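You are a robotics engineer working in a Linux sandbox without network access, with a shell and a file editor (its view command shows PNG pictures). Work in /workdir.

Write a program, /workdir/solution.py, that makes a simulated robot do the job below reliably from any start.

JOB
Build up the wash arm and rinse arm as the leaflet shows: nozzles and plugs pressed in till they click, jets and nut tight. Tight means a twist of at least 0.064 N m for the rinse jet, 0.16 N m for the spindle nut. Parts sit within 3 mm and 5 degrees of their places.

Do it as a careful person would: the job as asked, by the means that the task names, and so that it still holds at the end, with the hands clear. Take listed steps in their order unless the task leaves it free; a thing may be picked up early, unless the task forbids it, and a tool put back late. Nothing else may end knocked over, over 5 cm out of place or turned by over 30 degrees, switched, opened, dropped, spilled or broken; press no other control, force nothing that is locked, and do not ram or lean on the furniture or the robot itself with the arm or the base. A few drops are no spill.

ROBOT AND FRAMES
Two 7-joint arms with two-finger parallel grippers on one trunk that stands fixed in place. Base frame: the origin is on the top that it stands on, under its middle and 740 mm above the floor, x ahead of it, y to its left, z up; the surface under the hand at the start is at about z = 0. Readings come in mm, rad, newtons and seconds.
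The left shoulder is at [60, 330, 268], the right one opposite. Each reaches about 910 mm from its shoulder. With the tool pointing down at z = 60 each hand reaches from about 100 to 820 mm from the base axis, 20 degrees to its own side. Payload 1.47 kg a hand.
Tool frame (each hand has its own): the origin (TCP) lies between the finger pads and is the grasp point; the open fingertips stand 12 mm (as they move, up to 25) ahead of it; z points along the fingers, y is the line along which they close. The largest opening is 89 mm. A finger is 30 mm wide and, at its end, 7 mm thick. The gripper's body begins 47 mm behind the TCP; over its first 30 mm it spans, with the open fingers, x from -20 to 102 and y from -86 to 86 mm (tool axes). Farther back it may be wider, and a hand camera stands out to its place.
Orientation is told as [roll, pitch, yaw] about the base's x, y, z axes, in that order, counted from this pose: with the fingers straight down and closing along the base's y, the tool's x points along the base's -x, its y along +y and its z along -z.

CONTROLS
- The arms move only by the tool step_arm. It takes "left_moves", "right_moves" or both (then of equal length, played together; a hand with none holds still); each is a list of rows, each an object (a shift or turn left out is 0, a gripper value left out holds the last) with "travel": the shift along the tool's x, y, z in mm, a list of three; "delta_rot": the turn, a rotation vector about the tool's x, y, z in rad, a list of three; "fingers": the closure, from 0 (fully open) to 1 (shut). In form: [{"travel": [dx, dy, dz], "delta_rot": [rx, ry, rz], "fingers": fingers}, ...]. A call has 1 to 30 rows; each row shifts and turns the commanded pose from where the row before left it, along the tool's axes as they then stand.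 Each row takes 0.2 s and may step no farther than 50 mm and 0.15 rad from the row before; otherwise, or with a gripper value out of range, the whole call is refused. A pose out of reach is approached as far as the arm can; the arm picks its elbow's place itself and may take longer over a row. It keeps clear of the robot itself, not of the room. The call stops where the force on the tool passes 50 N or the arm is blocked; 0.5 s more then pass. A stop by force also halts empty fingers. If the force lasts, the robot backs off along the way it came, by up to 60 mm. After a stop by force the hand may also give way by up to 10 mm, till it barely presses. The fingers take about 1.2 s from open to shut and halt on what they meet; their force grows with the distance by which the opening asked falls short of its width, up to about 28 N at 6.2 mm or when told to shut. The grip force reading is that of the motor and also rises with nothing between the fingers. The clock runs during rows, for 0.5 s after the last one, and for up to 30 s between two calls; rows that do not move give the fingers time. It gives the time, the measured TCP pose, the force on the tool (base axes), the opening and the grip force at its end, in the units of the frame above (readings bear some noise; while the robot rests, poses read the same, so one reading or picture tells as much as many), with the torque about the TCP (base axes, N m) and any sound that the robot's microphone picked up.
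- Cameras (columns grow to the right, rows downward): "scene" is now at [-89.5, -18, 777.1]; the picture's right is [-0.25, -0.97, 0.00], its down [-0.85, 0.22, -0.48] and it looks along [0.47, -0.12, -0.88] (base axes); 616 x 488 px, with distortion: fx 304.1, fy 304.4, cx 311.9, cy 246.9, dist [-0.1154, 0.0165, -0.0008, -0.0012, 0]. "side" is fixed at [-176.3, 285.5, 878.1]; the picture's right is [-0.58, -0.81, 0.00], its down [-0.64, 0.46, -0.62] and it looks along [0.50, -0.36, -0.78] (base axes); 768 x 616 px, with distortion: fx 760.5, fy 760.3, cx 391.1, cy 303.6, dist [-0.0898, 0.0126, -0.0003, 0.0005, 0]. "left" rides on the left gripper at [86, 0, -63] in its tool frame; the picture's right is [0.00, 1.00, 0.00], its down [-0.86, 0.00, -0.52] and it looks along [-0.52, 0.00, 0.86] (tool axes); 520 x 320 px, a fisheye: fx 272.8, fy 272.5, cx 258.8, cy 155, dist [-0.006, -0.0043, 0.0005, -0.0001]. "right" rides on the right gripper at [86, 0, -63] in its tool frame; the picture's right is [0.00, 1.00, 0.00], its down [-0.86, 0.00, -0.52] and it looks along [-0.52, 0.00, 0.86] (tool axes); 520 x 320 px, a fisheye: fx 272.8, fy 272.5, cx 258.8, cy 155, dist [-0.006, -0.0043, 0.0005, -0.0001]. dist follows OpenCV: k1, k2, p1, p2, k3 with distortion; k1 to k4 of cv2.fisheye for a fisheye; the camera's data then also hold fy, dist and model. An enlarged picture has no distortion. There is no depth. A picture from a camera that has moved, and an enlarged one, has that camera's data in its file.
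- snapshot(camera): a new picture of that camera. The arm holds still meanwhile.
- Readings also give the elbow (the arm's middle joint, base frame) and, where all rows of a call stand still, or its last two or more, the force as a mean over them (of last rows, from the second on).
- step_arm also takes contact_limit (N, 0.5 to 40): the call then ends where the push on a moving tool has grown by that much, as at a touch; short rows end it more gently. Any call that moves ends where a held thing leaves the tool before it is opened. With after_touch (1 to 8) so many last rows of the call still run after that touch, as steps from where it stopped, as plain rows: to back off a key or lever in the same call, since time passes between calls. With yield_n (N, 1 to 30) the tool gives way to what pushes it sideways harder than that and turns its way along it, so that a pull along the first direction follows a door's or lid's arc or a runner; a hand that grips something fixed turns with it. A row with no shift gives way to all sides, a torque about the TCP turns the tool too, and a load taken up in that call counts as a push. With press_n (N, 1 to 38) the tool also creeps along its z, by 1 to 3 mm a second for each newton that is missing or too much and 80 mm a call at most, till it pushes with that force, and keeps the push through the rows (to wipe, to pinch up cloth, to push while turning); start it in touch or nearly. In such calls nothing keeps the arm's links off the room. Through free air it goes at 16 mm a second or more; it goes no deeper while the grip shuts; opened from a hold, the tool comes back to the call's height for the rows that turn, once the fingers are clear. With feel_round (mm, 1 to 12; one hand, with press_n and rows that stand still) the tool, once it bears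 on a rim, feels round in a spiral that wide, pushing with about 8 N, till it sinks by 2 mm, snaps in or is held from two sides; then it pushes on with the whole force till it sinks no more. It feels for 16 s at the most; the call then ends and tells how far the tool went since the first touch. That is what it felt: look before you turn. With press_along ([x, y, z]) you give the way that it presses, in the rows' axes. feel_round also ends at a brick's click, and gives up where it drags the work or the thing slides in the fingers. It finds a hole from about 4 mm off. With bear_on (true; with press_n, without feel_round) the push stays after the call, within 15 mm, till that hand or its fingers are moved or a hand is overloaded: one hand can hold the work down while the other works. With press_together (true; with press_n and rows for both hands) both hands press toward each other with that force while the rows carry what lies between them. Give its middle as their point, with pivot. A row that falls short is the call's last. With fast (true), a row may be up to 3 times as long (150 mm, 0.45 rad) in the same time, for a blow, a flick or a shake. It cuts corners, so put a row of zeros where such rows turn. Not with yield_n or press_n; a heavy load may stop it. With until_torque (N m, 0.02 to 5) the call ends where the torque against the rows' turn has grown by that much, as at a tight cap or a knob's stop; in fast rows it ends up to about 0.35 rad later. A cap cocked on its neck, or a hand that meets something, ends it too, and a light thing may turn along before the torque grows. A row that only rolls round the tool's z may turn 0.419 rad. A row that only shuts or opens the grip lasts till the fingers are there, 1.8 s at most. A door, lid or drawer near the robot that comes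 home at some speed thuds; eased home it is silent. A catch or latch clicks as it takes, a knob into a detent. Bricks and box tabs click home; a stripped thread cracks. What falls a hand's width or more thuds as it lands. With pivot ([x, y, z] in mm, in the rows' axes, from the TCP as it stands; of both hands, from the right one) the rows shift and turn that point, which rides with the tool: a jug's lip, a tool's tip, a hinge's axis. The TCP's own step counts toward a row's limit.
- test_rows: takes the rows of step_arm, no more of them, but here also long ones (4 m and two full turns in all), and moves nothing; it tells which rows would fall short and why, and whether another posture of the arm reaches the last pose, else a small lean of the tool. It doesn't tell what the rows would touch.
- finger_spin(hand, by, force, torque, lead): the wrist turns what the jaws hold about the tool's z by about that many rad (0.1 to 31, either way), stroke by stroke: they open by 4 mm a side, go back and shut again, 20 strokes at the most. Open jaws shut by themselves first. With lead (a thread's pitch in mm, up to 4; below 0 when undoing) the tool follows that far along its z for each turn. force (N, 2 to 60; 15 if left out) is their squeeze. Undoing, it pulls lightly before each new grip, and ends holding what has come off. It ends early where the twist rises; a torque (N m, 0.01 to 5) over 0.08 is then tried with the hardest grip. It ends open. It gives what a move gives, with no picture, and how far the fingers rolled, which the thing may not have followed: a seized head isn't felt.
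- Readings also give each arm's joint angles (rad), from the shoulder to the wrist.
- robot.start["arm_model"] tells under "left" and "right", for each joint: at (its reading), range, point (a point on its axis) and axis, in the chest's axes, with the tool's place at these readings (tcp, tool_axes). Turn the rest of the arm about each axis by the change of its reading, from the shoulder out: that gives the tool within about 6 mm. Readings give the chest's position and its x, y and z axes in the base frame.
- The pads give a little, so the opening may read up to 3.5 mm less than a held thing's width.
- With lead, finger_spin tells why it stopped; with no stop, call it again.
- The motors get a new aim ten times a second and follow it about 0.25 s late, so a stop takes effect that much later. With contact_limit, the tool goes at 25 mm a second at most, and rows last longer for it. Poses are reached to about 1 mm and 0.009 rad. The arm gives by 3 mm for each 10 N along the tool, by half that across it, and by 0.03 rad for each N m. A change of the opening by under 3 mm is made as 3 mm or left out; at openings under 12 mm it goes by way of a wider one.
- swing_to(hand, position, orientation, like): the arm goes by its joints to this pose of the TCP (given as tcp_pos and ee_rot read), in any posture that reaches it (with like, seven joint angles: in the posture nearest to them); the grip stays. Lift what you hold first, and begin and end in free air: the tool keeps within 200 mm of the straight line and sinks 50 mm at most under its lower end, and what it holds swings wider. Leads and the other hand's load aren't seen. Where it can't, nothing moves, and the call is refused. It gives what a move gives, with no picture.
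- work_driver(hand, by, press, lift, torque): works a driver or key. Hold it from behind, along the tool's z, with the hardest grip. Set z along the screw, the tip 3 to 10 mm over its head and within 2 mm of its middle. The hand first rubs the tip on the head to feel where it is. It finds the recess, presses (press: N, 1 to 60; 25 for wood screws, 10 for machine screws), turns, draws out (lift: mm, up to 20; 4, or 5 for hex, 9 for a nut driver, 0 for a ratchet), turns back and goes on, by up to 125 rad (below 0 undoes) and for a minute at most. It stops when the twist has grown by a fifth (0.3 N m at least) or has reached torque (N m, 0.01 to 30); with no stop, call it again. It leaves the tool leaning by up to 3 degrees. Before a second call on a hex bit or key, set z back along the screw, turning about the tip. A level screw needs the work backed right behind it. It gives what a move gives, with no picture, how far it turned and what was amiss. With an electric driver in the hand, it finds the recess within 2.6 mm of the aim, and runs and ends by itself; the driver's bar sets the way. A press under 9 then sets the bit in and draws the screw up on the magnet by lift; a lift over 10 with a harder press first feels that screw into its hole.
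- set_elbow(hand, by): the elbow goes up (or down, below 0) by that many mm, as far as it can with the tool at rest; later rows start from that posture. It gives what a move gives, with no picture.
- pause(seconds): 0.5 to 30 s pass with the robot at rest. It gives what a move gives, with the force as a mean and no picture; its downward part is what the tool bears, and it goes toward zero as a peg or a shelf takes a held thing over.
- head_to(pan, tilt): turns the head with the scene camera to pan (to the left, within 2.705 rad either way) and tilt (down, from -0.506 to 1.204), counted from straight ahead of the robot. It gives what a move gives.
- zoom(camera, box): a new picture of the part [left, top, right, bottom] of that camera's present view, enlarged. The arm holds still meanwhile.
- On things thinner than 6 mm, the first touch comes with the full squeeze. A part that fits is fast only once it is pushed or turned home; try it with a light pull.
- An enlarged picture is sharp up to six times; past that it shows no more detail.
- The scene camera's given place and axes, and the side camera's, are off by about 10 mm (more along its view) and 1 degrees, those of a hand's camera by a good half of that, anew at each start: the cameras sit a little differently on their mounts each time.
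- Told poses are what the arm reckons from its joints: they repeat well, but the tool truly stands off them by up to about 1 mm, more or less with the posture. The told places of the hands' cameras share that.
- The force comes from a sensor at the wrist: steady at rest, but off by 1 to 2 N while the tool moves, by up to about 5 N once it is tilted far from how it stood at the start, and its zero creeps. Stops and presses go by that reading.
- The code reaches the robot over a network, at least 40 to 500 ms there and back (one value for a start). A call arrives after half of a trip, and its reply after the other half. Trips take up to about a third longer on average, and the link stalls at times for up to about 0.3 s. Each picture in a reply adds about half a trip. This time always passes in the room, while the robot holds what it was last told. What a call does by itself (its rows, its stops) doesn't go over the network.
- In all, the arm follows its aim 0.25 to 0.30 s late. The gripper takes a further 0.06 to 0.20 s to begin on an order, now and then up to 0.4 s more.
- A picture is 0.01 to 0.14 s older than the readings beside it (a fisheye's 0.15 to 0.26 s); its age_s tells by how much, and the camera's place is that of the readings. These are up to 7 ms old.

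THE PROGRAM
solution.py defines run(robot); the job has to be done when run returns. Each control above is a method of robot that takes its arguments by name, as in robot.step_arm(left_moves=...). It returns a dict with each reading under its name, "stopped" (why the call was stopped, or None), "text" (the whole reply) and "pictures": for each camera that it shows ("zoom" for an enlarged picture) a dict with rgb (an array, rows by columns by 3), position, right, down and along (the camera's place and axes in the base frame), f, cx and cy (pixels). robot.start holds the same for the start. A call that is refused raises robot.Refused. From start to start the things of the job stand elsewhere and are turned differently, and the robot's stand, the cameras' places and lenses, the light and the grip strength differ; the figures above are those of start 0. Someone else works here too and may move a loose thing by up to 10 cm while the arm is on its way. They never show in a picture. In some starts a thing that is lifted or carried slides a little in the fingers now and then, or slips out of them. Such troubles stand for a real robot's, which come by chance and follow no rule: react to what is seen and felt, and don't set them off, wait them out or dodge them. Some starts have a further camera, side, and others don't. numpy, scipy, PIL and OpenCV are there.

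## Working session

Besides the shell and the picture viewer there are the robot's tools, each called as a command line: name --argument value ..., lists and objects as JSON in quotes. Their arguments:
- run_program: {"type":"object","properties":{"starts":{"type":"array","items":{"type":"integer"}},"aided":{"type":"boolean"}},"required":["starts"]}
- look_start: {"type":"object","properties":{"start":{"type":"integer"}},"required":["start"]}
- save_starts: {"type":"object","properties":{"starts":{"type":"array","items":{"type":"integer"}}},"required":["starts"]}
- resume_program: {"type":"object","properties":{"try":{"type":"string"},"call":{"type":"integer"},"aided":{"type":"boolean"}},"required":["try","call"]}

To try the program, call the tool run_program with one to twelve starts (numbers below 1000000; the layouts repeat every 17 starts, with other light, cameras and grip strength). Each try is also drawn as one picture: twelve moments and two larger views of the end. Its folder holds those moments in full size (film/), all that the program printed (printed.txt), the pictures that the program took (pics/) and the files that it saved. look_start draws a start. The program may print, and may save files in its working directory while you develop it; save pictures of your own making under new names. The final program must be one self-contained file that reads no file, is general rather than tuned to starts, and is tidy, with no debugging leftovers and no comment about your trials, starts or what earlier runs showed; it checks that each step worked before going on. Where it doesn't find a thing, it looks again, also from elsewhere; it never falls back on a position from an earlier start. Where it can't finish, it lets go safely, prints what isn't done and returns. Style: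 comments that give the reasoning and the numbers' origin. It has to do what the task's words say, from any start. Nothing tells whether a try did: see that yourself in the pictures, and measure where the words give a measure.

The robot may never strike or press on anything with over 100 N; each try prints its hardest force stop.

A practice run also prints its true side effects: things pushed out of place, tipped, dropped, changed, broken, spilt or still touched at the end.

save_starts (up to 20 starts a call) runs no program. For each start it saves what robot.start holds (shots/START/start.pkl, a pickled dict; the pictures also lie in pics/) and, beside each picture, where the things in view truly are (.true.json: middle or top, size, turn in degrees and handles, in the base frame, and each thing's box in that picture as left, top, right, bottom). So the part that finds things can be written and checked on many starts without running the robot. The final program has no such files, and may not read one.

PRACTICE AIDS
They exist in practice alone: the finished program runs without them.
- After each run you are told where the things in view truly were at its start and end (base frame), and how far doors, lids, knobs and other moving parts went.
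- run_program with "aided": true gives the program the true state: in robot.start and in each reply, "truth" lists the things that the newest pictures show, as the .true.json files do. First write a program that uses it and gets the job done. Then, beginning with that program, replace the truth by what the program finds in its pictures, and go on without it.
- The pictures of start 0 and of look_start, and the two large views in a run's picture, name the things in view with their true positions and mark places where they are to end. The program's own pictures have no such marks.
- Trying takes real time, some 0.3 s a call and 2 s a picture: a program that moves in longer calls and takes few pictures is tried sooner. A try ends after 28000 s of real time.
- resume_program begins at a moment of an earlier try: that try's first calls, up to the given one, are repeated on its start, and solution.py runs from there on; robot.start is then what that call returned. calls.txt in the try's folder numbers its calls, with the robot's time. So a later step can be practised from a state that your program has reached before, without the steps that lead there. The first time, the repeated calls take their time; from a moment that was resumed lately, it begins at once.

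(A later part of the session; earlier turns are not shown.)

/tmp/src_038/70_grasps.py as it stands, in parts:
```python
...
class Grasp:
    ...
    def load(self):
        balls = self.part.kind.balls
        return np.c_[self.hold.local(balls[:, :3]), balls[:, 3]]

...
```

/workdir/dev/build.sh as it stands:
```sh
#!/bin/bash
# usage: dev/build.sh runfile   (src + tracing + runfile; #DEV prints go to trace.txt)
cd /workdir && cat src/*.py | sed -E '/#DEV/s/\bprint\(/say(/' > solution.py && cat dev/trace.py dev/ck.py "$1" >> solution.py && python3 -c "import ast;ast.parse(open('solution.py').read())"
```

run_program --starts '[68,69,70,72,74,75,77,79,80,82,83,84]'

```text
start 68: the program ran to its end; ended at 5177 s after 2977 calls; force stops 0; side effects: none; picture: runs/038_start68/film.png
truly, at the start (base frame, mm): arm manifold middle [370.0, -100.0, 77.0], turned -90.0 degrees; seal ring middle [315.0, 25.0, 12.0], turned 90.0 degrees; thrust washer middle [405.0, 25.0, 12.0], turned 90.0 degrees; wash arm middle [496.0, -14.0, 29.0], turned -90.0 degrees; bearing bush middle [232.0, 39.0, 24.0], turned 179.0 degrees; spacer sleeve middle [234.0, -116.0, 16.0], turned -29.0 degrees; rinse arm middle [178.0, -152.0, 9.0], turned 92.0 degrees; top washer middle [294.0, -523.0, 4.0], turned -58.0 degrees; wash nozzle middle [229.0, 252.0, 11.0], turned 171.0 degrees; wash nozzle middle [243.0, 152.0, 19.0], turned 9.0 degrees; wash nozzle middle [269.0, 99.0, 19.0], turned -69.0 degrees; wash nozzle middle [310.0, 279.0, 11.0], turned 55.0 degrees; wash nozzle middle [362.0, 297.0, 11.0], turned 164.0 degrees; wash nozzle middle [418.0, 273.0, 11.0], turned 90.0 degrees; end plug middle [192.0, 98.0, 13.0], turned -68.0 degrees; end plug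 middle [266.0, 201.0, 21.0], turned -86.0 degrees
truly, at the end (base frame, mm): arm manifold middle [370.0, -100.0, 77.0], turned -90.0 degrees; seal ring middle [370.0, -100.0, 43.0], turned 88.0 degrees; thrust washer middle [370.0, -100.0, 52.0], turned 61.0 degrees; wash arm middle [370.0, -100.0, 69.0], turned -90.0 degrees; bearing bush middle [370.0, -100.0, 76.0], turned 147.0 degrees; spacer sleeve middle [370.0, -100.0, 99.0], turned -150.0 degrees; rinse arm middle [370.0, -100.0, 116.0], turned 0.0 degrees; top washer middle [294.0, -523.0, 4.0], turned -58.0 degrees; wash nozzle middle [371.0, -160.0, 80.0], turned 76.0 degrees; wash nozzle middle [369.0, 0.0, 79.0], turned 139.0 degrees; wash nozzle middle [370.0, -40.0, 79.0], turned 127.0 degrees; wash nozzle middle [371.0, -200.0, 79.0], turned -119.0 degrees; wash nozzle middle [371.0, -240.0, 79.0], turned 62.0 degrees; wash nozzle middle [369.0, 40.0, 79.0], turned -119.0 degrees; end plug middle [371.0, -281.0, 79.0], turned -159.0 degrees; end plug middle [369.0, 81.0, 79.0], turned -115.0 degrees
rinse arm: the rinse arm doesn't go down the spindle
rinse jet at +135 mm: the rinse jet has slid in the fingers
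rinse jet at -135 mm: no rinse jet is to be had
rinse jet at -135 mm: no rinse jet is to be had
rinse jet at -135 mm: no rinse jet is to be had
rinse jet at -135 mm: no rinse jet is to be had
rinse jet at -135 mm: no rinse jet is to be had
rinse jet at -135 mm: no rinse jet is to be had
rinse jet at -135 mm: no rinse jet is to be had
rinse jet at -135 mm: no rinse jet is to be had
rinse jet at -135 mm: no rinse jet is to be had
rinse jet at -135 mm: no rinse jet is to be had
rinse jet at -135 mm: no rinse jet is to be had
rinse jet at -135 mm: no rinse jet is to be had
Not done: rinse jet at -135 mm, top washer, spindle nut

start 69: the program ran to its end; ended at 3028 s after 1507 calls; force stops 0; side effects: none; picture: runs/038_start69/film.png
truly, at the start (base frame, mm): arm manifold middle [320.0, 50.0, 77.0], turned -90.0 degrees; seal ring middle [355.0, 189.0, 12.0], turned 163.0 degrees; thrust washer middle [177.0, 189.0, 12.0], turned 176.0 degrees; wash arm middle [445.0, 150.0, 29.0], turned -90.0 degrees; bearing bush middle [207.0, -57.0, 24.0], turned -95.0 degrees; spacer sleeve middle [340.0, -75.0, 16.0], turned 90.0 degrees; rinse arm middle [132.0, 13.0, 14.0], turned 83.0 degrees; top washer middle [369.0, -207.0, 12.0], turned -127.0 degrees; wash nozzle middle [195.0, 243.0, 19.0], turned -59.0 degrees; wash nozzle middle [166.0, 375.0, 19.0], turned 46.0 degrees; wash nozzle middle [220.0, 339.0, 19.0], turned -21.0 degrees; wash nozzle middle [368.0, 420.0, 11.0], turned 158.0 degrees; wash nozzle middle [315.0, 298.0, 23.0], turned 90.0 degrees; wash nozzle middle [167.0, 302.0, 19.0], turned -139.0 degrees; end plug middle [306.0, 405.0, 13.0], turned 135.0 degrees; end plug middle [222.0, 426.0, 13.0], turned -128.0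 degrees
truly, at the end (base frame, mm): arm manifold middle [319.0, 50.0, 77.0], turned -90.0 degrees; seal ring middle [318.0, 50.0, 43.0], turned 132.0 degrees; thrust washer middle [318.0, 50.0, 52.0], turned 146.0 degrees; wash arm middle [318.0, 50.0, 69.0], turned 89.0 degrees; bearing bush middle [318.0, 50.0, 76.0], turned -102.0 degrees; spacer sleeve middle [319.0, 50.0, 99.0], turned 51.0 degrees; rinse arm middle [319.0, 50.0, 116.0], turned 0.0 degrees; top washer middle [319.0, 50.0, 128.0], turned -98.0 degrees; wash nozzle middle [318.0, -10.0, 80.0], turned 45.0 degrees; wash nozzle middle [317.0, -50.0, 80.0], turned -157.0 degrees; wash nozzle middle [319.0, 150.0, 79.0], turned -49.0 degrees; wash nozzle middle [317.0, -90.0, 79.0], turned 29.0 degrees; wash nozzle middle [319.0, 110.0, 80.0], turned 59.0 degrees; wash nozzle middle [320.0, 190.0, 79.0], turned -64.0 degrees; end plug middle [317.0, -131.0, 79.0], turned 45.0 degrees; end plug middle [320.0, 231.0, 79.0], turned 50.0 degrees
wash arm: the fingers didn't shut on the spacer sleeve
rinse arm: the rinse arm doesn't go down the spindle
The wash arm and the rinse arm are built up.

start 70: the program ran to its end; ended at 4730 s after 2976 calls; force stops 0; side effects: none; picture: runs/038_start70/film.png
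truly, at the start (base frame, mm): arm manifold middle [320.0, -50.0, 77.0], turned -90.0 degrees; seal ring middle [278.0, 71.0, 12.0], turned -80.0 degrees; thrust washer middle [355.0, 75.0, 12.0], turned 90.0 degrees; wash arm middle [445.0, 50.0, 29.0], turned -90.0 degrees; bearing bush middle [265.0, -175.0, 24.0], turned 90.0 degrees; spacer sleeve middle [207.0, 82.0, 16.0], turned -114.0 degrees; rinse arm middle [190.0, -130.0, 25.0], turned -90.0 degrees; top washer middle [396.0, -314.0, 12.0], turned -26.0 degrees; wash nozzle middle [155.0, 121.0, 19.0], turned 90.0 degrees; wash nozzle middle [272.0, 288.0, 19.0], turned 75.0 degrees; wash nozzle middle [191.0, 173.0, 19.0], turned -10.0 degrees; wash nozzle middle [118.0, 174.0, 10.0], turned -138.0 degrees; wash nozzle middle [310.0, 301.0, 11.0], turned -4.0 degrees; wash nozzle middle [210.0, 322.0, 11.0], turned -18.0 degrees; end plug middle [372.0, 318.0, 13.0], turned 57.0 degrees; end plug middle [214.0, 270.0, 21.0], turned 55.0 degrees
truly, at the end (base frame, mm): arm manifold middle [319.0, -50.0, 77.0], turned -90.0 degrees; seal ring middle [319.0, -50.0, 43.0], turned -51.0 degrees; thrust washer middle [319.0, -50.0, 52.0], turned 91.0 degrees; wash arm middle [319.0, -50.0, 69.0], turned -91.0 degrees; bearing bush middle [319.0, -50.0, 76.0], turned -67.0 degrees; spacer sleeve middle [320.0, -50.0, 99.0], turned -143.0 degrees; rinse arm middle [234.0, -72.0, 23.0], turned -86.0 degrees; top washer middle [396.0, -314.0, 12.0], turned -26.0 degrees; wash nozzle middle [320.0, 50.0, 79.0], turned -14.0 degrees; wash nozzle middle [317.0, -190.0, 79.0], turned 98.0 degrees; wash nozzle middle [319.0, 10.0, 79.0], turned -39.0 degrees; wash nozzle middle [320.0, 90.0, 79.0], turned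 -103.0 degrees; wash nozzle middle [318.0, -110.0, 80.0], turned 39.0 degrees; wash nozzle middle [317.0, -150.0, 79.0], turned 51.0 degrees; end plug middle [321.0, 131.0, 79.0], turned 30.0 degrees; end plug middle [316.0, -231.0, 79.0], turned -7.0 degrees
wash arm: the rinse jet has slid in the fingers
wash nozzle at +140 mm: stopped (left hand): the arm was blocked (forearm on something outside); the commanded pose is now the measured one
rinse arm: stopped (right hand): the held thing left the tool; the commanded pose is now the measured one
rinse arm: no rinse arm is to be had
rinse arm: no rinse arm is to be had
rinse arm: no rinse arm is to be had
rinse arm: no rinse arm is to be had
rinse arm: no rinse arm is to be had
rinse arm: no rinse arm is to be had
rinse arm: no rinse arm is to be had
rinse arm: no rinse arm is to be had
rinse arm: no rinse arm is to be had
rinse arm: no rinse arm is to be had
rinse arm: no rinse arm is to be had
Not done: rinse arm, rinse jet at +70 mm, rinse jet at -70 mm, rinse jet at +135 mm, rinse jet at -135 mm, top washer, spindle nut

start 72: the program ran to its end; ended at 2721 s after 1522 calls; force stops 0; side effects: none; picture: runs/038_start72/film.png
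truly, at the start (base frame, mm): arm manifold middle [304.0, -63.0, 77.0], turned 175.0 degrees; seal ring middle [265.0, 75.0, 12.0], turned 90.0 degrees; thrust washer middle [355.0, 75.0, 12.0], turned 90.0 degrees; wash arm middle [445.0, 50.0, 29.0], turned -90.0 degrees; bearing bush middle [195.0, 79.0, 24.0], turned -104.0 degrees; spacer sleeve middle [340.0, -175.0, 16.0], turned 90.0 degrees; rinse arm middle [190.0, -130.0, 25.0], turned -90.0 degrees; top washer middle [255.0, -206.0, 12.0], turned -107.0 degrees; wash nozzle middle [260.0, 250.0, 23.0], turned 90.0 degrees; wash nozzle middle [329.0, 310.0, 11.0], turned 118.0 degrees; wash nozzle middle [247.0, 322.0, 11.0], turned -173.0 degrees; wash nozzle middle [193.0, 317.0, 11.0], turned -24.0 degrees; wash nozzle middle [203.0, 140.0, 19.0], turned 161.0 degrees; wash nozzle middle [280.0, 320.0, 10.0], turned 119.0 degrees; end plug middle [383.0, 339.0, 13.0], turned 105.0 degrees; end plug middle [188.0, 227.0, 21.0], turned 34.0 degrees
truly, at the end (base frame, mm): arm manifold middle [303.0, -63.0, 77.0], turned 175.0 degrees; seal ring middle [302.0, -63.0, 43.0], turned 116.0 degrees; thrust washer middle [302.0, -63.0, 52.0], turned 86.0 degrees; wash arm middle [302.0, -64.0, 69.0], turned -95.0 degrees; bearing bush middle [302.0, -63.0, 76.0], turned -123.0 degrees; spacer sleeve middle [303.0, -63.0, 99.0], turned 114.0 degrees; rinse arm middle [303.0, -63.0, 116.0], turned -5.0 degrees; top washer middle [303.0, -62.0, 128.0], turned -170.0 degrees; wash nozzle middle [311.0, 36.0, 79.0], turned 115.0 degrees; wash nozzle middle [297.0, -123.0, 80.0], turned 54.0 degrees; wash nozzle middle [290.0, -203.0, 79.0], turned 0.0 degrees; wash nozzle middle [314.0, 76.0, 79.0],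 turned -91.0 degrees; wash nozzle middle [307.0, -4.0, 79.0], turned -114.0 degrees; wash nozzle middle [293.0, -163.0, 80.0], turned -140.0 degrees; end plug middle [286.0, -244.0, 79.0], turned 9.0 degrees; end plug middle [318.0, 117.0, 79.0], turned -149.0 degrees
rinse jet at -135 mm: stopped (right hand): the held thing left the tool; the commanded pose is now the measured one
The wash arm and the rinse arm are built up.

start 74: the program ran to its end; ended at 4301 s after 2444 calls; force stops 0; side effects: none; picture: runs/038_start74/film.png
truly, at the start (base frame, mm): arm manifold middle [370.0, -50.0, 77.0], turned -90.0 degrees; seal ring middle [252.0, 78.0, 12.0], turned 18.0 degrees; thrust washer middle [334.0, 74.0, 12.0], turned 177.0 degrees; wash arm middle [495.0, 50.0, 29.0], turned -90.0 degrees; bearing bush middle [177.0, 3.0, 16.0], turned 30.0 degrees; spacer sleeve middle [384.0, -156.0, 16.0], turned 9.0 degrees; rinse arm middle [240.0, -130.0, 25.0], turned -90.0 degrees; top washer middle [258.0, -349.0, 12.0], turned 79.0 degrees; wash nozzle middle [264.0, 244.0, 18.0], turned -24.0 degrees; wash nozzle middle [241.0, 140.0, 18.0], turned -67.0 degrees; wash nozzle middle [274.0, 302.0, 11.0], turned -141.0 degrees; wash nozzle middle [189.0, 112.0, 11.0], turned 142.0 degrees; wash nozzle middle [337.0, 290.0, 18.0], turned -141.0 degrees; wash nozzle middle [202.0, 161.0, 18.0], turned -93.0 degrees; end plug middle [260.0, 184.0, 21.0], turned -100.0 degrees; end plug middle [438.0, 339.0, 13.0], turned 136.0 degrees
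truly, at the end (base frame, mm): arm manifold middle [370.0, -50.0, 77.0], turned -90.0 degrees; seal ring middle [370.0, -50.0, 43.0], turned 36.0 degrees; thrust washer middle [369.0, -50.0, 52.0], turned 178.0 degrees; wash arm middle [369.0, -51.0, 69.0], turned -90.0 degrees; bearing bush middle [369.0, -50.0, 76.0], turned -11.0 degrees; spacer sleeve middle [370.0, -50.0, 99.0], turned -17.0 degrees; rinse arm middle [369.0, -50.0, 116.0], turned 0.0 degrees; top washer middle [370.0, -50.0, 128.0], turned -160.0 degrees; wash nozzle middle [369.0, 49.0, 79.0], turned 163.0 degrees; wash nozzle middle [368.0, -191.0, 79.0], turned -15.0 degrees; wash nozzle middle [368.0, -111.0, 79.0], turned -106.0 degrees; wash nozzle middle [369.0, 9.0, 79.0], turned -104.0 degrees; wash nozzle middle [370.0, 89.0, 79.0], turned 14.0 degrees; wash nozzle middle [368.0, -151.0, 79.0], turned 75.0 degrees; end plug middle [370.0, 130.0, 79.0], turned 81.0 degrees; end plug middle [368.0, -232.0, 79.0], turned 77.0 degrees
seal ring: the seal ring isn't round the spindle
wash nozzle at +60 mm: the fingers didn't shut on the wash nozzle
wash nozzle at -100 mm: stopped (left hand): the held thing left the tool; the commanded pose is now the measured one
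end plug at +180 mm: stopped in row 10 (left hand): the held thing left the tool; the commanded pose is now the measured one
end plug at +180 mm: stopped in row 4 (left hand): the held thing left the tool; the commanded pose is now the measured one
rinse arm: stopped in row 2 (right hand): the held thing left the tool; the commanded pose is now the measured one
rinse arm: stopped (right hand): the held thing left the tool; the commanded pose is now the measured one
rinse arm: the fingers didn't shut on the rinse arm
rinse arm: the fingers didn't shut on the rinse arm
rinse arm: the fingers didn't shut on the rinse arm
rinse arm: the rinse arm isn't where it should be
rinse arm: the fingers didn't shut on the rinse arm
rinse jet at +70 mm: the rinse jet didn't come tight
rinse jet at +70 mm: the rinse jet didn't come tight
rinse jet at +135 mm: stopped in row 2 (right hand): the held thing left the tool; the commanded pose is now the measured one
The wash arm and the rinse arm are built up.

start 75: the program ran to its end; ended at 2702 s after 1541 calls; force stops 0; side effects: none; picture: runs/038_start75/film.png
truly, at the start (base frame, mm): arm manifold middle [320.0, 0.0, 77.0], turned -90.0 degrees; seal ring middle [196.0, 135.0, 12.0], turned 34.0 degrees; thrust washer middle [328.0, 113.0, 12.0], turned -4.0 degrees; wash arm middle [445.0, 100.0, 29.0], turned -90.0 degrees; bearing bush middle [247.0, -131.0, 24.0], turned 173.0 degrees; spacer sleeve middle [340.0, -125.0, 16.0], turned 90.0 degrees; rinse arm middle [190.0, -80.0, 25.0], turned -90.0 degrees; top washer middle [407.0, -316.0, 12.0], turned 105.0 degrees; wash nozzle middle [198.0, 325.0, 19.0], turned -39.0 degrees; wash nozzle middle [169.0, 251.0, 19.0], turned -24.0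 degrees; wash nozzle middle [373.0, 247.0, 23.0], turned 52.0 degrees; wash nozzle middle [269.0, 152.0, 19.0], turned -2.0 degrees; wash nozzle middle [225.0, 212.0, 19.0], turned 94.0 degrees; wash nozzle middle [312.0, 387.0, 11.0], turned -168.0 degrees; end plug middle [289.0, 346.0, 14.0], turned -176.0 degrees; end plug middle [355.0, 360.0, 12.0], turned 4.0 degrees
truly, at the end (base frame, mm): arm manifold middle [320.0, 0.0, 77.0], turned -90.0 degrees; seal ring middle [320.0, -1.0, 43.0], turned 93.0 degrees; thrust washer middle [320.0, 0.0, 52.0], turned -37.0 degrees; wash arm middle [320.0, 0.0, 69.0], turned -90.0 degrees; bearing bush middle [320.0, 0.0, 76.0], turned -180.0 degrees; spacer sleeve middle [321.0, 0.0, 99.0], turned 78.0 degrees; rinse arm middle [320.0, 0.0, 116.0], turned 0.0 degrees; top washer middle [320.0, 0.0, 128.0], turned 165.0 degrees; wash nozzle middle [320.0, -100.0, 79.0], turned -92.0 degrees; wash nozzle middle [320.0, -60.0, 79.0], turned 34.0 degrees; wash nozzle middle [320.0, 100.0, 80.0], turned 82.0 degrees; wash nozzle middle [320.0, 60.0, 79.0], turned 33.0 degrees; wash nozzle middle [319.0, 140.0, 79.0], turned 107.0 degrees; wash nozzle middle [321.0, -140.0, 80.0], turned 45.0 degrees; end plug middle [321.0, -181.0, 79.0], turned -54.0 degrees; end plug middle [319.0, 181.0, 79.0], turned 48.0 degrees
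rinse jet at -135 mm: stopped in row 3 (right hand): the arm was blocked (arm near the robot's body); the commanded pose is now the measured one
The wash arm and the rinse arm are built up.

start 77: the program ran to its end; ended at 3029 s after 1519 calls; force stops 0; side effects: none; picture: runs/038_start77/film.png
truly, at the start (base frame, mm): arm manifold middle [370.0, 0.0, 77.0], turned -90.0 degrees; seal ring middle [315.0, 125.0, 12.0], turned 90.0 degrees; thrust washer middle [405.0, 125.0, 12.0], turned 90.0 degrees; wash arm middle [495.0, 100.0, 29.0], turned -90.0 degrees; bearing bush middle [337.0, -129.0, 24.0], turned 45.0 degrees; spacer sleeve middle [437.0, -122.0, 16.0], turned -107.0 degrees; rinse arm middle [186.0, -75.0, 18.0], turned -120.0 degrees; top washer middle [316.0, -345.0, 10.0], turned 43.0 degrees; wash nozzle middle [272.0, 307.0, 19.0], turned -131.0 degrees; wash nozzle middle [433.0, 355.0, 11.0], turned -47.0 degrees; wash nozzle middle [258.0, 260.0, 18.0], turned 25.0 degrees; wash nozzle middle [249.0, 216.0, 19.0], turned 39.0 degrees; wash nozzle middle [233.0, 299.0, 19.0], turned -93.0 degrees; wash nozzle middle [307.0, 354.0, 10.0], turned 38.0 degrees; end plug middle [384.0, 379.0, 13.0], turned 60.0 degrees; end plug middle [144.0, 195.0, 13.0], turned -104.0 degrees
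truly, at the end (base frame, mm): arm manifold middle [370.0, 0.0, 77.0], turned -90.0 degrees; seal ring middle [369.0, -1.0, 43.0], turned 118.0 degrees; thrust washer middle [369.0, 0.0, 52.0], turned 90.0 degrees; wash arm middle [369.0, -1.0, 69.0], turned -90.0 degrees; bearing bush middle [369.0, -1.0, 76.0], turned 97.0 degrees; spacer sleeve middle [369.0, -1.0, 99.0], turned -47.0 degrees; rinse arm middle [369.0, 0.0, 116.0], turned -180.0 degrees; top washer middle [369.0, 0.0, 128.0], turned 73.0 degrees; wash nozzle middle [369.0, -141.0, 79.0], turned 45.0 degrees; wash nozzle middle [369.0, -61.0, 79.0], turned 13.0 degrees; wash nozzle middle [368.0, 99.0, 80.0], turned 76.0 degrees; wash nozzle middle [368.0, 139.0, 79.0], turned 46.0 degrees; wash nozzle middle [369.0, -101.0, 80.0], turned 8.0 degrees; wash nozzle middle [368.0, 59.0, 79.0], turned -113.0 degrees; end plug middle [368.0, 180.0, 79.0], turned 61.0 degrees; end plug middle [369.0, -182.0, 79.0], turned 15.0 degrees
The wash arm and the rinse arm are built up.

start 79: the program ran to its end; ended at 3097 s after 1650 calls; force stops 0; side effects: none; picture: runs/038_start79/film.png
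truly, at the start (base frame, mm): arm manifold middle [370.0, 0.0, 77.0], turned -90.0 degrees; seal ring middle [311.0, 145.0, 12.0], turned 89.0 degrees; thrust washer middle [405.0, 125.0, 12.0], turned 90.0 degrees; wash arm middle [495.0, 100.0, 29.0], turned -90.0 degrees; bearing bush middle [315.0, -125.0, 24.0], turned 90.0 degrees; spacer sleeve middle [369.0, -111.0, 16.0], turned -132.0 degrees; rinse arm middle [181.0, -24.0, 15.0], turned -66.0 degrees; top washer middle [172.0, -235.0, 4.0], turned -165.0 degrees; wash nozzle middle [229.0, 235.0, 18.0], turned 25.0 degrees; wash nozzle middle [252.0, 152.0, 18.0], turned 79.0 degrees; wash nozzle middle [227.0, 320.0, 19.0], turned 68.0 degrees; wash nozzle middle [359.0, 363.0, 11.0], turned -82.0 degrees; wash nozzle middle [270.0, 391.0, 11.0], turned -23.0 degrees; wash nozzle middle [330.0, 366.0, 10.0], turned -155.0 degrees; end plug middle [413.0, 359.0, 12.0], turned -172.0 degrees; end plug middle [314.0, 387.0, 13.0], turned -48.0 degrees
truly, at the end (base frame, mm): arm manifold middle [369.0, 0.0, 77.0], turned -90.0 degrees; seal ring middle [369.0, 0.0, 43.0], turned 151.0 degrees; thrust washer middle [369.0, 0.0, 52.0], turned 92.0 degrees; wash arm middle [368.0, 0.0, 69.0], turned -90.0 degrees; bearing bush middle [368.0, 0.0, 76.0], turned 98.0 degrees; spacer sleeve middle [369.0, 0.0, 99.0], turned -163.0 degrees; rinse arm middle [369.0, 0.0, 116.0], turned -1.0 degrees; top washer middle [369.0, 0.0, 128.0], turned 15.0 degrees; wash nozzle middle [368.0, 100.0, 79.0], turned -104.0 degrees; wash nozzle middle [368.0, 60.0, 79.0], turned 166.0 degrees; wash nozzle middle [367.0, 140.0, 79.0], turned -141.0 degrees; wash nozzle middle [369.0, -100.0, 79.0], turned 155.0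 degrees; wash nozzle middle [368.0, -60.0, 79.0], turned -145.0 degrees; wash nozzle middle [369.0, -140.0, 79.0], turned 77.0 degrees; end plug middle [367.0, 181.0, 79.0], turned -164.0 degrees; end plug middle [369.0, -181.0, 79.0], turned -139.0 degrees
rinse arm: the rinse arm doesn't go down the spindle
The wash arm and the rinse arm are built up.

start 80: the program ran to its end; ended at 2623 s after 1776 calls; force stops 0; side effects: none; picture: runs/038_start80/film.png
truly, at the start (base frame, mm): arm manifold middle [370.0, 50.0, 77.0], turned -90.0 degrees; seal ring middle [270.0, 186.0, 12.0], turned -79.0 degrees; thrust washer middle [405.0, 175.0, 12.0], turned 90.0 degrees; wash arm middle [495.0, 150.0, 29.0], turned -90.0 degrees; bearing bush middle [402.0, -69.0, 24.0], turned -138.0 degrees; spacer sleeve middle [179.0, 6.0, 8.0], turned -131.0 degrees; rinse arm middle [240.0, -30.0, 25.0], turned -90.0 degrees; top washer middle [340.0, -364.0, 4.0], turned -4.0 degrees; wash nozzle middle [286.0, 377.0, 18.0], turned -7.0 degrees; wash nozzle middle [184.0, 242.0, 10.0], turned 127.0 degrees; wash nozzle middle [310.0, 246.0, 23.0], turned 90.0 degrees; wash nozzle middle [261.0, 323.0, 18.0], turned 72.0 degrees; wash nozzle middle [244.0, 256.0, 19.0], turned 163.0 degrees; wash nozzle middle [427.0, 385.0, 18.0], turned -150.0 degrees; end plug middle [432.0, 445.0, 13.0], turned -119.0 degrees; end plug middle [240.0, 389.0, 21.0], turned 63.0 degrees
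truly, at the end (base frame, mm): arm manifold middle [370.0, 50.0, 77.0], turned -90.0 degrees; seal ring middle [370.0, 50.0, 43.0], turned -109.0 degrees; thrust washer middle [370.0, 51.0, 52.0], turned 90.0 degrees; wash arm middle [442.0, 62.0, 40.0], turned -74.0 degrees; bearing bush middle [448.0, -305.0, 17.0], turned 146.0 degrees; spacer sleeve middle [179.0, 6.0, 8.0], turned -131.0 degrees; rinse arm middle [240.0, -30.0, 25.0], turned -90.0 degrees; top washer middle [340.0, -364.0, 4.0], turned -4.0 degrees; wash nozzle middle [286.0, 377.0, 18.0], turned -8.0 degrees; wash nozzle middle [184.0, 242.0, 10.0], turned 127.0 degrees; wash nozzle middle [290.0, 170.0, 21.0], turned 80.0 degrees; wash nozzle middle [261.0, 323.0, 18.0], turned 72.0 degrees; wash nozzle middle [244.0, 256.0, 19.0], turned 163.0 degrees; wash nozzle middle [427.0, 385.0, 18.0], turned -150.0 degrees; end plug middle [432.0, 445.0, 13.0], turned -119.0 degrees; end plug middle [240.0, 389.0, 21.0], turned 63.0 degrees
wash arm: the fingers didn't shut on the bearing bush
wash arm: stopped (left hand): the held thing left the tool; the commanded pose is now the measured one
wash arm: no wash arm is to be had
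wash arm: no wash arm is to be had
wash arm: no wash arm is to be had
wash arm: no wash arm is to be had
wash arm: no wash arm is to be had
wash arm: no wash arm is to be had
wash arm: no wash arm is to be had
wash arm: no wash arm is to be had
wash arm: no wash arm is to be had
wash arm: no wash arm is to be had
Not done: wash arm, bearing bush, wash nozzle at +60 mm, wash nozzle at +100 mm, wash nozzle at +140 mm, wash nozzle at -60 mm, wash nozzle at -100 mm, wash nozzle at -140 mm, end plug at -180 mm, end plug at +180 mm, spacer sleeve, rinse arm, rinse jet at +70 mm, rinse jet at -70 mm, rinse jet at +135 mm, rinse jet at -135 mm, top washer, spindle nut

start 82: the program ran to its end; ended at 3406 s after 1739 calls; force stops 1, the hardest at 50 N; side effects: none; picture: runs/038_start82/film.png
truly, at the start (base frame, mm): arm manifold middle [370.0, 0.0, 77.0], turned -90.0 degrees; seal ring middle [315.0, 125.0, 12.0], turned 90.0 degrees; thrust washer middle [237.0, 113.0, 12.0], turned 169.0 degrees; wash arm middle [495.0, 100.0, 29.0], turned -90.0 degrees; bearing bush middle [315.0, -125.0, 24.0], turned 90.0 degrees; spacer sleeve middle [390.0, -125.0, 16.0], turned 90.0 degrees; rinse arm middle [193.0, 47.0, 20.0], turned -116.0 degrees; top washer middle [264.0, -201.0, 12.0], turned -11.0 degrees; wash nozzle middle [291.0, 408.0, 10.0], turned 109.0 degrees; wash nozzle middle [214.0, 257.0, 19.0], turned -10.0 degrees; wash nozzle middle [245.0, 259.0, 19.0], turned 163.0 degrees; wash nozzle middle [257.0, 384.0, 10.0], turned -106.0 degrees; wash nozzle middle [394.0, 397.0, 11.0], turned 146.0 degrees; wash nozzle middle [393.0, 158.0, 19.0], turned -95.0 degrees; end plug middle [400.0, 339.0, 21.0], turned 65.0 degrees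; end plug middle [307.0, 387.0, 13.0], turned 83.0 degrees
truly, at the end (base frame, mm): arm manifold middle [370.0, 1.0, 77.0], turned -90.0 degrees; seal ring middle [369.0, 0.0, 43.0], turned 88.0 degrees; thrust washer middle [369.0, 0.0, 52.0], turned -128.0 degrees; wash arm middle [369.0, 0.0, 69.0], turned 91.0 degrees; bearing bush middle [369.0, 0.0, 76.0], turned 120.0 degrees; spacer sleeve middle [370.0, 1.0, 99.0], turned -180.0 degrees; rinse arm middle [369.0, 1.0, 116.0], turned 1.0 degrees; top washer middle [370.0, 1.0, 128.0], turned -41.0 degrees; wash nozzle middle [372.0, -140.0, 80.0], turned -32.0 degrees; wash nozzle middle [366.0, 140.0, 79.0], turned -79.0 degrees; wash nozzle middle [370.0, -60.0, 79.0], turned 43.0 degrees; wash nozzle middle [371.0, -100.0, 79.0], turned 16.0 degrees; wash nozzle middle [367.0, 100.0, 79.0], turned 117.0 degrees; wash nozzle middle [368.0, 60.0, 79.0], turned -53.0 degrees; end plug middle [372.0, -181.0, 79.0], turned -40.0 degrees; end plug middle [366.0, 181.0, 79.0], turned 126.0 degrees
rinse jet at +70 mm: the rinse jet didn't come tight
rinse jet at +135 mm: stopped in row 5 (right hand): the held thing left the tool; the commanded pose is now the measured one
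The wash arm and the rinse arm are built up.

start 83: the program ran to its end; ended at 2525 s after 1426 calls; force stops 0; side effects: none; picture: runs/038_start83/film.png
truly, at the start (base frame, mm): arm manifold middle [370.0, 0.0, 77.0], turned -90.0 degrees; seal ring middle [315.0, 125.0, 12.0], turned 90.0 degrees; thrust washer middle [405.0, 125.0, 12.0], turned 90.0 degrees; wash arm middle [495.0, 100.0, 29.0], turned -90.0 degrees; bearing bush middle [315.0, -125.0, 24.0], turned 90.0 degrees; spacer sleeve middle [390.0, -125.0, 16.0], turned 90.0 degrees; rinse arm middle [240.0, -80.0, 25.0], turned -90.0 degrees; top washer middle [454.0, -345.0, 10.0], turned -88.0 degrees; wash nozzle middle [259.0, 330.0, 19.0], turned 0.0 degrees; wash nozzle middle [224.0, 310.0, 19.0], turned 42.0 degrees; wash nozzle middle [210.0, 263.0, 19.0], turned -81.0 degrees; wash nozzle middle [343.0, 370.0, 11.0], turned 170.0 degrees; wash nozzle middle [365.0, 248.0, 23.0], turned 90.0 degrees; wash nozzle middle [375.0, 380.0, 10.0], turned -26.0 degrees; end plug middle [241.0, 215.0, 21.0], turned 111.0 degrees; end plug middle [300.0, 355.0, 13.0], turned -149.0 degrees
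truly, at the end (base frame, mm): arm manifold middle [370.0, 0.0, 77.0], turned -90.0 degrees; seal ring middle [370.0, -1.0, 43.0], turned 119.0 degrees; thrust washer middle [370.0, -1.0, 52.0], turned 90.0 degrees; wash arm middle [369.0, 0.0, 69.0], turned -90.0 degrees; bearing bush middle [370.0, 0.0, 76.0], turned 7.0 degrees; spacer sleeve middle [370.0, 0.0, 99.0], turned 144.0 degrees; rinse arm middle [370.0, 0.0, 116.0], turned -1.0 degrees; top washer middle [370.0, 0.0, 128.0], turned -62.0 degrees; wash nozzle middle [369.0, -60.0, 80.0], turned 81.0 degrees; wash nozzle middle [370.0, 140.0, 80.0], turned -49.0 degrees; wash nozzle middle [370.0, 100.0, 79.0], turned 118.0 degrees; wash nozzle middle [369.0, -100.0, 79.0], turned 58.0 degrees; wash nozzle middle [370.0, 60.0, 79.0], turned 119.0 degrees; wash nozzle middle [369.0, -140.0, 79.0], turned -116.0 degrees; end plug middle [369.0, -181.0, 79.0], turned 52.0 degrees; end plug middle [370.0, 181.0, 79.0], turned -178.0 degrees
top washer: the fingers didn't shut on the top washer
The wash arm and the rinse arm are built up.

start 84: the program ran to its end; ended at 3154 s after 1626 calls; force stops 0; side effects: none; picture: runs/038_start84/film.png
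truly, at the start (base frame, mm): arm manifold middle [320.0, -50.0, 77.0], turned -90.0 degrees; seal ring middle [302.0, 77.0, 12.0], turned -87.0 degrees; thrust washer middle [167.0, 82.0, 12.0], turned -105.0 degrees; wash arm middle [445.0, 50.0, 29.0], turned -90.0 degrees; bearing bush middle [265.0, -175.0, 24.0], turned 90.0 degrees; spacer sleeve middle [340.0, -175.0, 16.0], turned 90.0 degrees; rinse arm middle [183.0, -12.0, 25.0], turned 80.0 degrees; top washer middle [195.0, -273.0, 12.0], turned -130.0 degrees; wash nozzle middle [282.0, 332.0, 11.0], turned -61.0 degrees; wash nozzle middle [171.0, 177.0, 19.0], turned 42.0 degrees; wash nozzle middle [335.0, 339.0, 10.0], turned -154.0 degrees; wash nozzle middle [353.0, 317.0, 10.0], turned 77.0 degrees; wash nozzle middle [370.0, 200.0, 23.0], turned 3.0 degrees; wash nozzle middle [220.0, 238.0, 19.0], turned 73.0 degrees; end plug middle [223.0, 341.0, 13.0], turned 85.0 degrees; end plug middle [227.0, 186.0, 21.0], turned 53.0 degrees
truly, at the end (base frame, mm): arm manifold middle [320.0, -50.0, 77.0], turned -91.0 degrees; seal ring middle [319.0, -50.0, 43.0], turned -86.0 degrees; thrust washer middle [320.0, -50.0, 52.0], turned -75.0 degrees; wash arm middle [320.0, -51.0, 69.0], turned -90.0 degrees; bearing bush middle [320.0, -51.0, 76.0], turned 68.0 degrees; spacer sleeve middle [320.0, -51.0, 99.0], turned 68.0 degrees; rinse arm middle [319.0, -50.0, 116.0], turned 0.0 degrees; top washer middle [319.0, -50.0, 128.0], turned 50.0 degrees; wash nozzle middle [319.0, 89.0, 80.0], turned -145.0 degrees; wash nozzle middle [320.0, -191.0, 79.0], turned 15.0 degrees; wash nozzle middle [320.0, -151.0, 79.0], turned 46.0 degrees; wash nozzle middle [320.0, -111.0, 79.0], turned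 -74.0 degrees; wash nozzle middle [320.0, 9.0, 79.0], turned 3.0 degrees; wash nozzle middle [319.0, 49.0, 79.0], turned -120.0 degrees; end plug middle [319.0, 130.0, 79.0], turned -17.0 degrees; end plug middle [320.0, -232.0, 79.0], turned -18.0 degrees
wash nozzle at +100 mm: stopped in row 4 (left hand): the held thing left the tool; the commanded pose is now the measured one
The wash arm and the rinse arm are built up.
```

```bash
cd /workdir; ls runs/038_start80 runs/038_start80/film; ls runs/038_start80/pics | wc -l; cat dev/pics.py; cat dev/resume.sh; cat dev/ck.py
```

```text
runs/038_start80:
calls.txt
film
film.png
pics
printed.txt
solution.py

runs/038_start80/film:
00_0s.png
01_68s.png
02_117s.png
03_244s.png
04_467s.png
05_643s.png
06_891s.png
07_1101s.png
08_1509s.png
09_2068s.png
10_2293s.png
11_2623s.png
1048
# usage: dev/pics.py size run:i,j,k run:...   -> /tmp/v.png
exec(open('/workdir/dev/off.py').read())
size=int(sys.argv[1]); ims=[]
for a in sys.argv[2:]:
    run,idx=a.split(':'); L=Log(run)
    for i in idx.split(','):
        p=L[int(i)]; im=cv2.resize(bgr(p,1.15),(size,size),interpolation=cv2.INTER_AREA); cv2.putText(im,f'{run[9:]}:{i}',(3,14),0,0.5,(0,255,255),1); ims.append(im)
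n=min(len(ims),1600//size); ims+=[ims[0]*0]*(-len(ims)%n)
cv2.imwrite('/tmp/v.png',np.vstack([np.hstack(ims[k:k+n]) for k in range(0,len(ims),n)]))
#!/bin/bash
# dev/resume.sh run ckpt bodyfile : builds solution.py that unpacks the checkpoint into `job` and runs the body
cd /workdir && { echo "import base64"; echo "CK = '$(base64 -w0 runs/$1/ck_$2.pkl)'"; echo "def run(robot):"; echo "    job = unpack(base64.b64decode(CK), robot); CALLS[0] = $2; rig, scene, hands = job.rig, job.scene, job.hands"; echo "    if not hasattr(rig, 'axes'): rig.axes = {h: rig.pose(h).R for h in HANDS}"; echo "    try:"; sed 's/^/        /' $3; echo "    except Exception as e:"; echo "        say(traceback.format_exc()); print('FAIL', repr(e)); ckpt(job, 'fail')"; echo "    save_log()"; } > /tmp/runfile.py && dev/build.sh /tmp/runfile.py

import pickle, io
def _names(): return {id(v): k for k, v in globals().items() if isinstance(v, (type, Kind, Solid)) and not k.startswith('_') and k.isidentifier() and (isinstance(v, type) and v.__module__ == Pose.__module__ or k.isupper())}
def ckpt(job, name):
    names = _names()
    class P(pickle.Pickler):
        def persistent_id(s, o): return 'robot' if o is job.rig.robot else names.get(id(o))
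    state = job.rig.state; job.rig.state = {k: v for k, v in state.items() if k not in ('pictures', 'truth', 'arm_model')}
    with open(f'ck_{name}.pkl', 'wb') as f: P(f).dump(job)
    job.rig.state = state
def unpack(data, robot):
    class U(pickle.Unpickler):
        def persistent_load(s, k): return robot if k == 'robot' else globals()[k]
    return U(io.BytesIO(data)).load()
```

View /workdir/runs/038_start80/film.png

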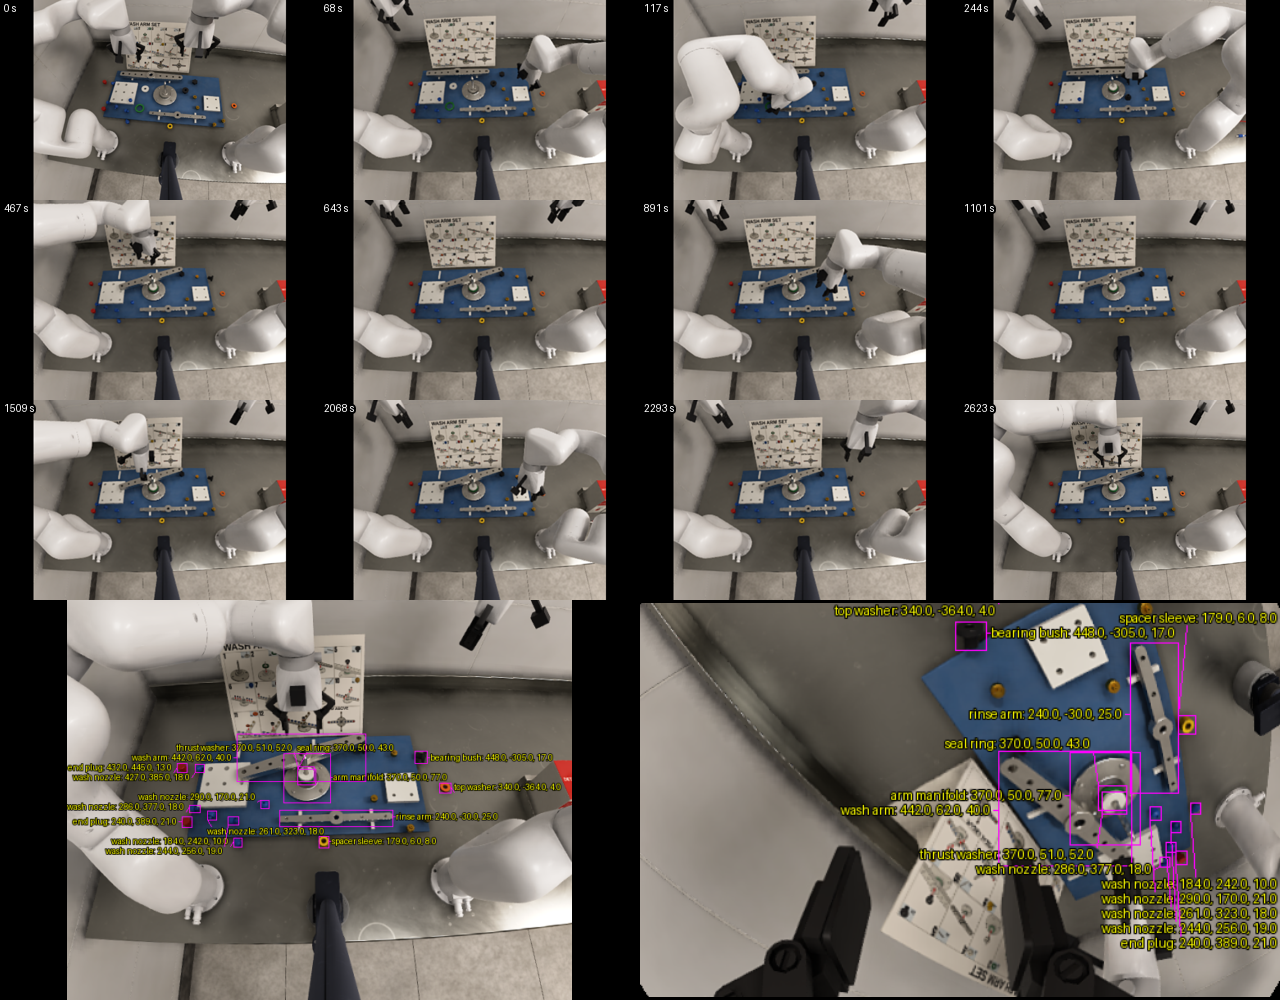

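```bash
cd /workdir && python3 - <<'E'
import cv2,numpy as np
a=[cv2.imread(f'runs/038_start{s}/film.png')[600:] for s in (70,68)]
cv2.imwrite('/tmp/v.png',np.vstack(a))
E
for s in 68 70 80 74 82 75; do echo == $s; grep -v "step_arm$\|zoom$\|swing_to$" runs/038_start$s/calls.txt | head -20 | tr '\n' ';'; echo; done; head -3 runs/038_start70/calls.txt; ls runs/038_start70/pics | head -8; cat runs/038_start70/pics/$(ls runs/038_start70/pics | grep json | sed -n 20p)
```

```text
== 68
1 1.3 s head_to;2 2.6 s pause;3 2.8 s snapshot;1156 2037.4 s finger_spin;1245 2252.0 s finger_spin;1385 2576.1 s finger_spin;
== 70
1 1.1 s head_to;2 2.4 s pause;3 2.6 s snapshot;
== 80
1 1.2 s head_to;2 2.3 s pause;3 2.4 s snapshot;
== 74
1 1.2 s head_to;2 2.4 s pause;3 2.6 s snapshot;1898 3058.0 s finger_spin;1975 3199.9 s finger_spin;2041 3323.7 s finger_spin;2096 3481.3 s finger_spin;2261 3821.8 s finger_spin;2331 3991.6 s finger_spin;2425 4202.9 s finger_spin;2426 4268.8 s finger_spin;2427 4291.6 s finger_spin;
== 82
1 1.2 s head_to;2 2.6 s pause;3 2.9 s snapshot;1332 2375.1 s finger_spin;1394 2488.0 s finger_spin;1454 2658.1 s finger_spin;1573 2930.2 s finger_spin;1639 3109.5 s finger_spin;1716 3304.3 s finger_spin;1717 3368.2 s finger_spin;1718 3394.4 s finger_spin;
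== 75
1 1.1 s head_to;2 2.2 s pause;3 2.2 s snapshot;1132 1747.9 s finger_spin;1180 1891.8 s finger_spin;1278 2121.1 s finger_spin;1445 2422.5 s finger_spin;1526 2604.4 s finger_spin;1527 2668.6 s finger_spin;1528 2693.3 s finger_spin;
1 1.1 s head_to
2 2.4 s pause
3 2.6 s snapshot
000_left.json
000_left.png
000_right.json
000_right.png
000_scene.json
000_scene.png
000_side.json
000_side.png
{"position": [-90.2, -0.1, 774.5], "right": [-0.0009, -1.0, 0.0], "down": [-0.892, 0.0008, -0.452], "along": [0.452, -0.0004, -0.892], "f": 1040.5, "cx": 236.7, "cy": 105.9, "age_s": 0.11}
```

View /tmp/v.png

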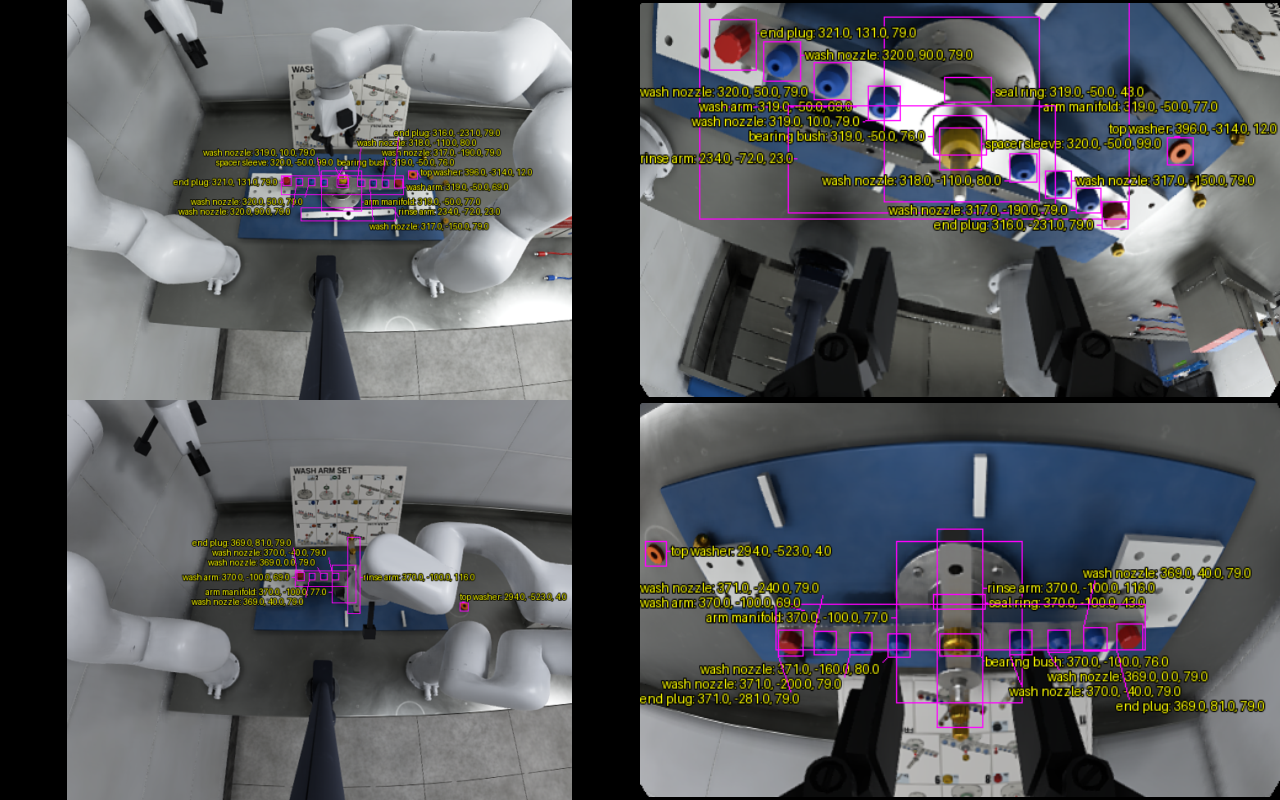

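```bash
cd /workdir && cat > dev/calls.py <<'E'
# compact view of calls.txt: dev/calls.py run from to
import sys,itertools
L=[l.split() for l in open(f'/workdir/runs/{sys.argv[1]}/calls.txt') if l[0].isdigit()]
if len(sys.argv)==2:
    out=[]
    for k,g in itertools.groupby(L,key=lambda l:l[3]):
        g=list(g)
        if k=='zoom' and len(g)>=6: out.append(f'{g[0][0]}@{float(g[0][1]):.0f}')
    print(sys.argv[1],'surveys',' '.join(out))
else:
    print(' '.join(f"{l[0]}:{l[3].replace('step_arm','s').replace('swing_to','SW').replace('zoom','Z')}@{l[1]}" for l in L if int(sys.argv[2])<=int(l[0])<=int(sys.argv[3])))
E
for s in 68 70 74 80 82 75; do python3 dev/calls.py 038_start$s; done; python3 - <<'E'
import pickle,numpy as np
M=pickle.load(open('/workdir/runs/033_start54/moves.pkl','rb'))
for h in ('left','right'):
    print(h,[(m[0],m[3][h+'_gripper_width'],m[3][h+'_contact_force'][2]) for m in M if 'left_tcp_pos' in m[3] and m[3][h+'_gripper_force']>20 and m[3][h+'_gripper_width']>40 and m[3][h+'_tcp_pos'][2]>150][:14])
E
```

```text
038_start68 surveys 62@99 69@105 1064@1818 1084@1846 1297@2339 1395@2606 1497@2763 1516@2794 1628@2971 1648@3007 1765@3203 1784@3240 1897@3421 1917@3455 2029@3633 2048@3666 2160@3853 2180@3887 2294@4080 2313@4115 2425@4296 2445@4329 2557@4507 2576@4541 2689@4727 2709@4761 2822@4943 2841@4977 2954@5158
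038_start70 surveys 61@92 68@98 240@401 619@1048 1270@2094 1296@2128 1416@2306 1442@2338 1545@2496 1571@2527 1711@2762 1737@2796 1837@2948 1866@2988 1988@3166 2014@3199 2192@3505 2218@3536 2350@3746 2376@3779 2491@3962 2516@3992 2658@4226 2684@4258 2826@4512 2852@4547 2958@4710
038_start74 surveys 55@81 62@86 125@200 352@595 858@1405 1140@1867 1251@2036 1413@2303 1471@2392 1490@2416 1574@2541 1621@2611 1663@2676 1695@2722 1741@2790 1915@3086 1942@3122 1986@3216 2013@3254 2149@3568 2433@4299
038_start80 surveys 55@71 178@260 305@444 330@478 447@643 472@675 579@834 604@866 719@1041 748@1084 873@1272 898@1307 1020@1499 1051@1547 1166@1720 1194@1760 1308@1933 1336@1973 1452@2148 1483@2194 1598@2366 1629@2413 1759@2603
038_start82 surveys 56@87 1345@2395 1366@2422 1499@2732 1724@3403
038_start75 surveys 56@71 1334@2204 1534@2701
left [(131, 45.1, -0.6), (132, 45.1, -0.7), (134, 45.1, -0.6), (135, 45.1, -0.5), (136, 45.1, -0.2), (137, 45.1, -0.5), (138, 45.1, -0.3), (139, 45.1, -0.3), (140, 45.1, -0.5), (141, 45.1, -0.5), (142, 45.1, -0.3), (143, 45.1, -0.8), (144, 45.1, -0.7), (145, 45.1, 0.4)]
right []
```

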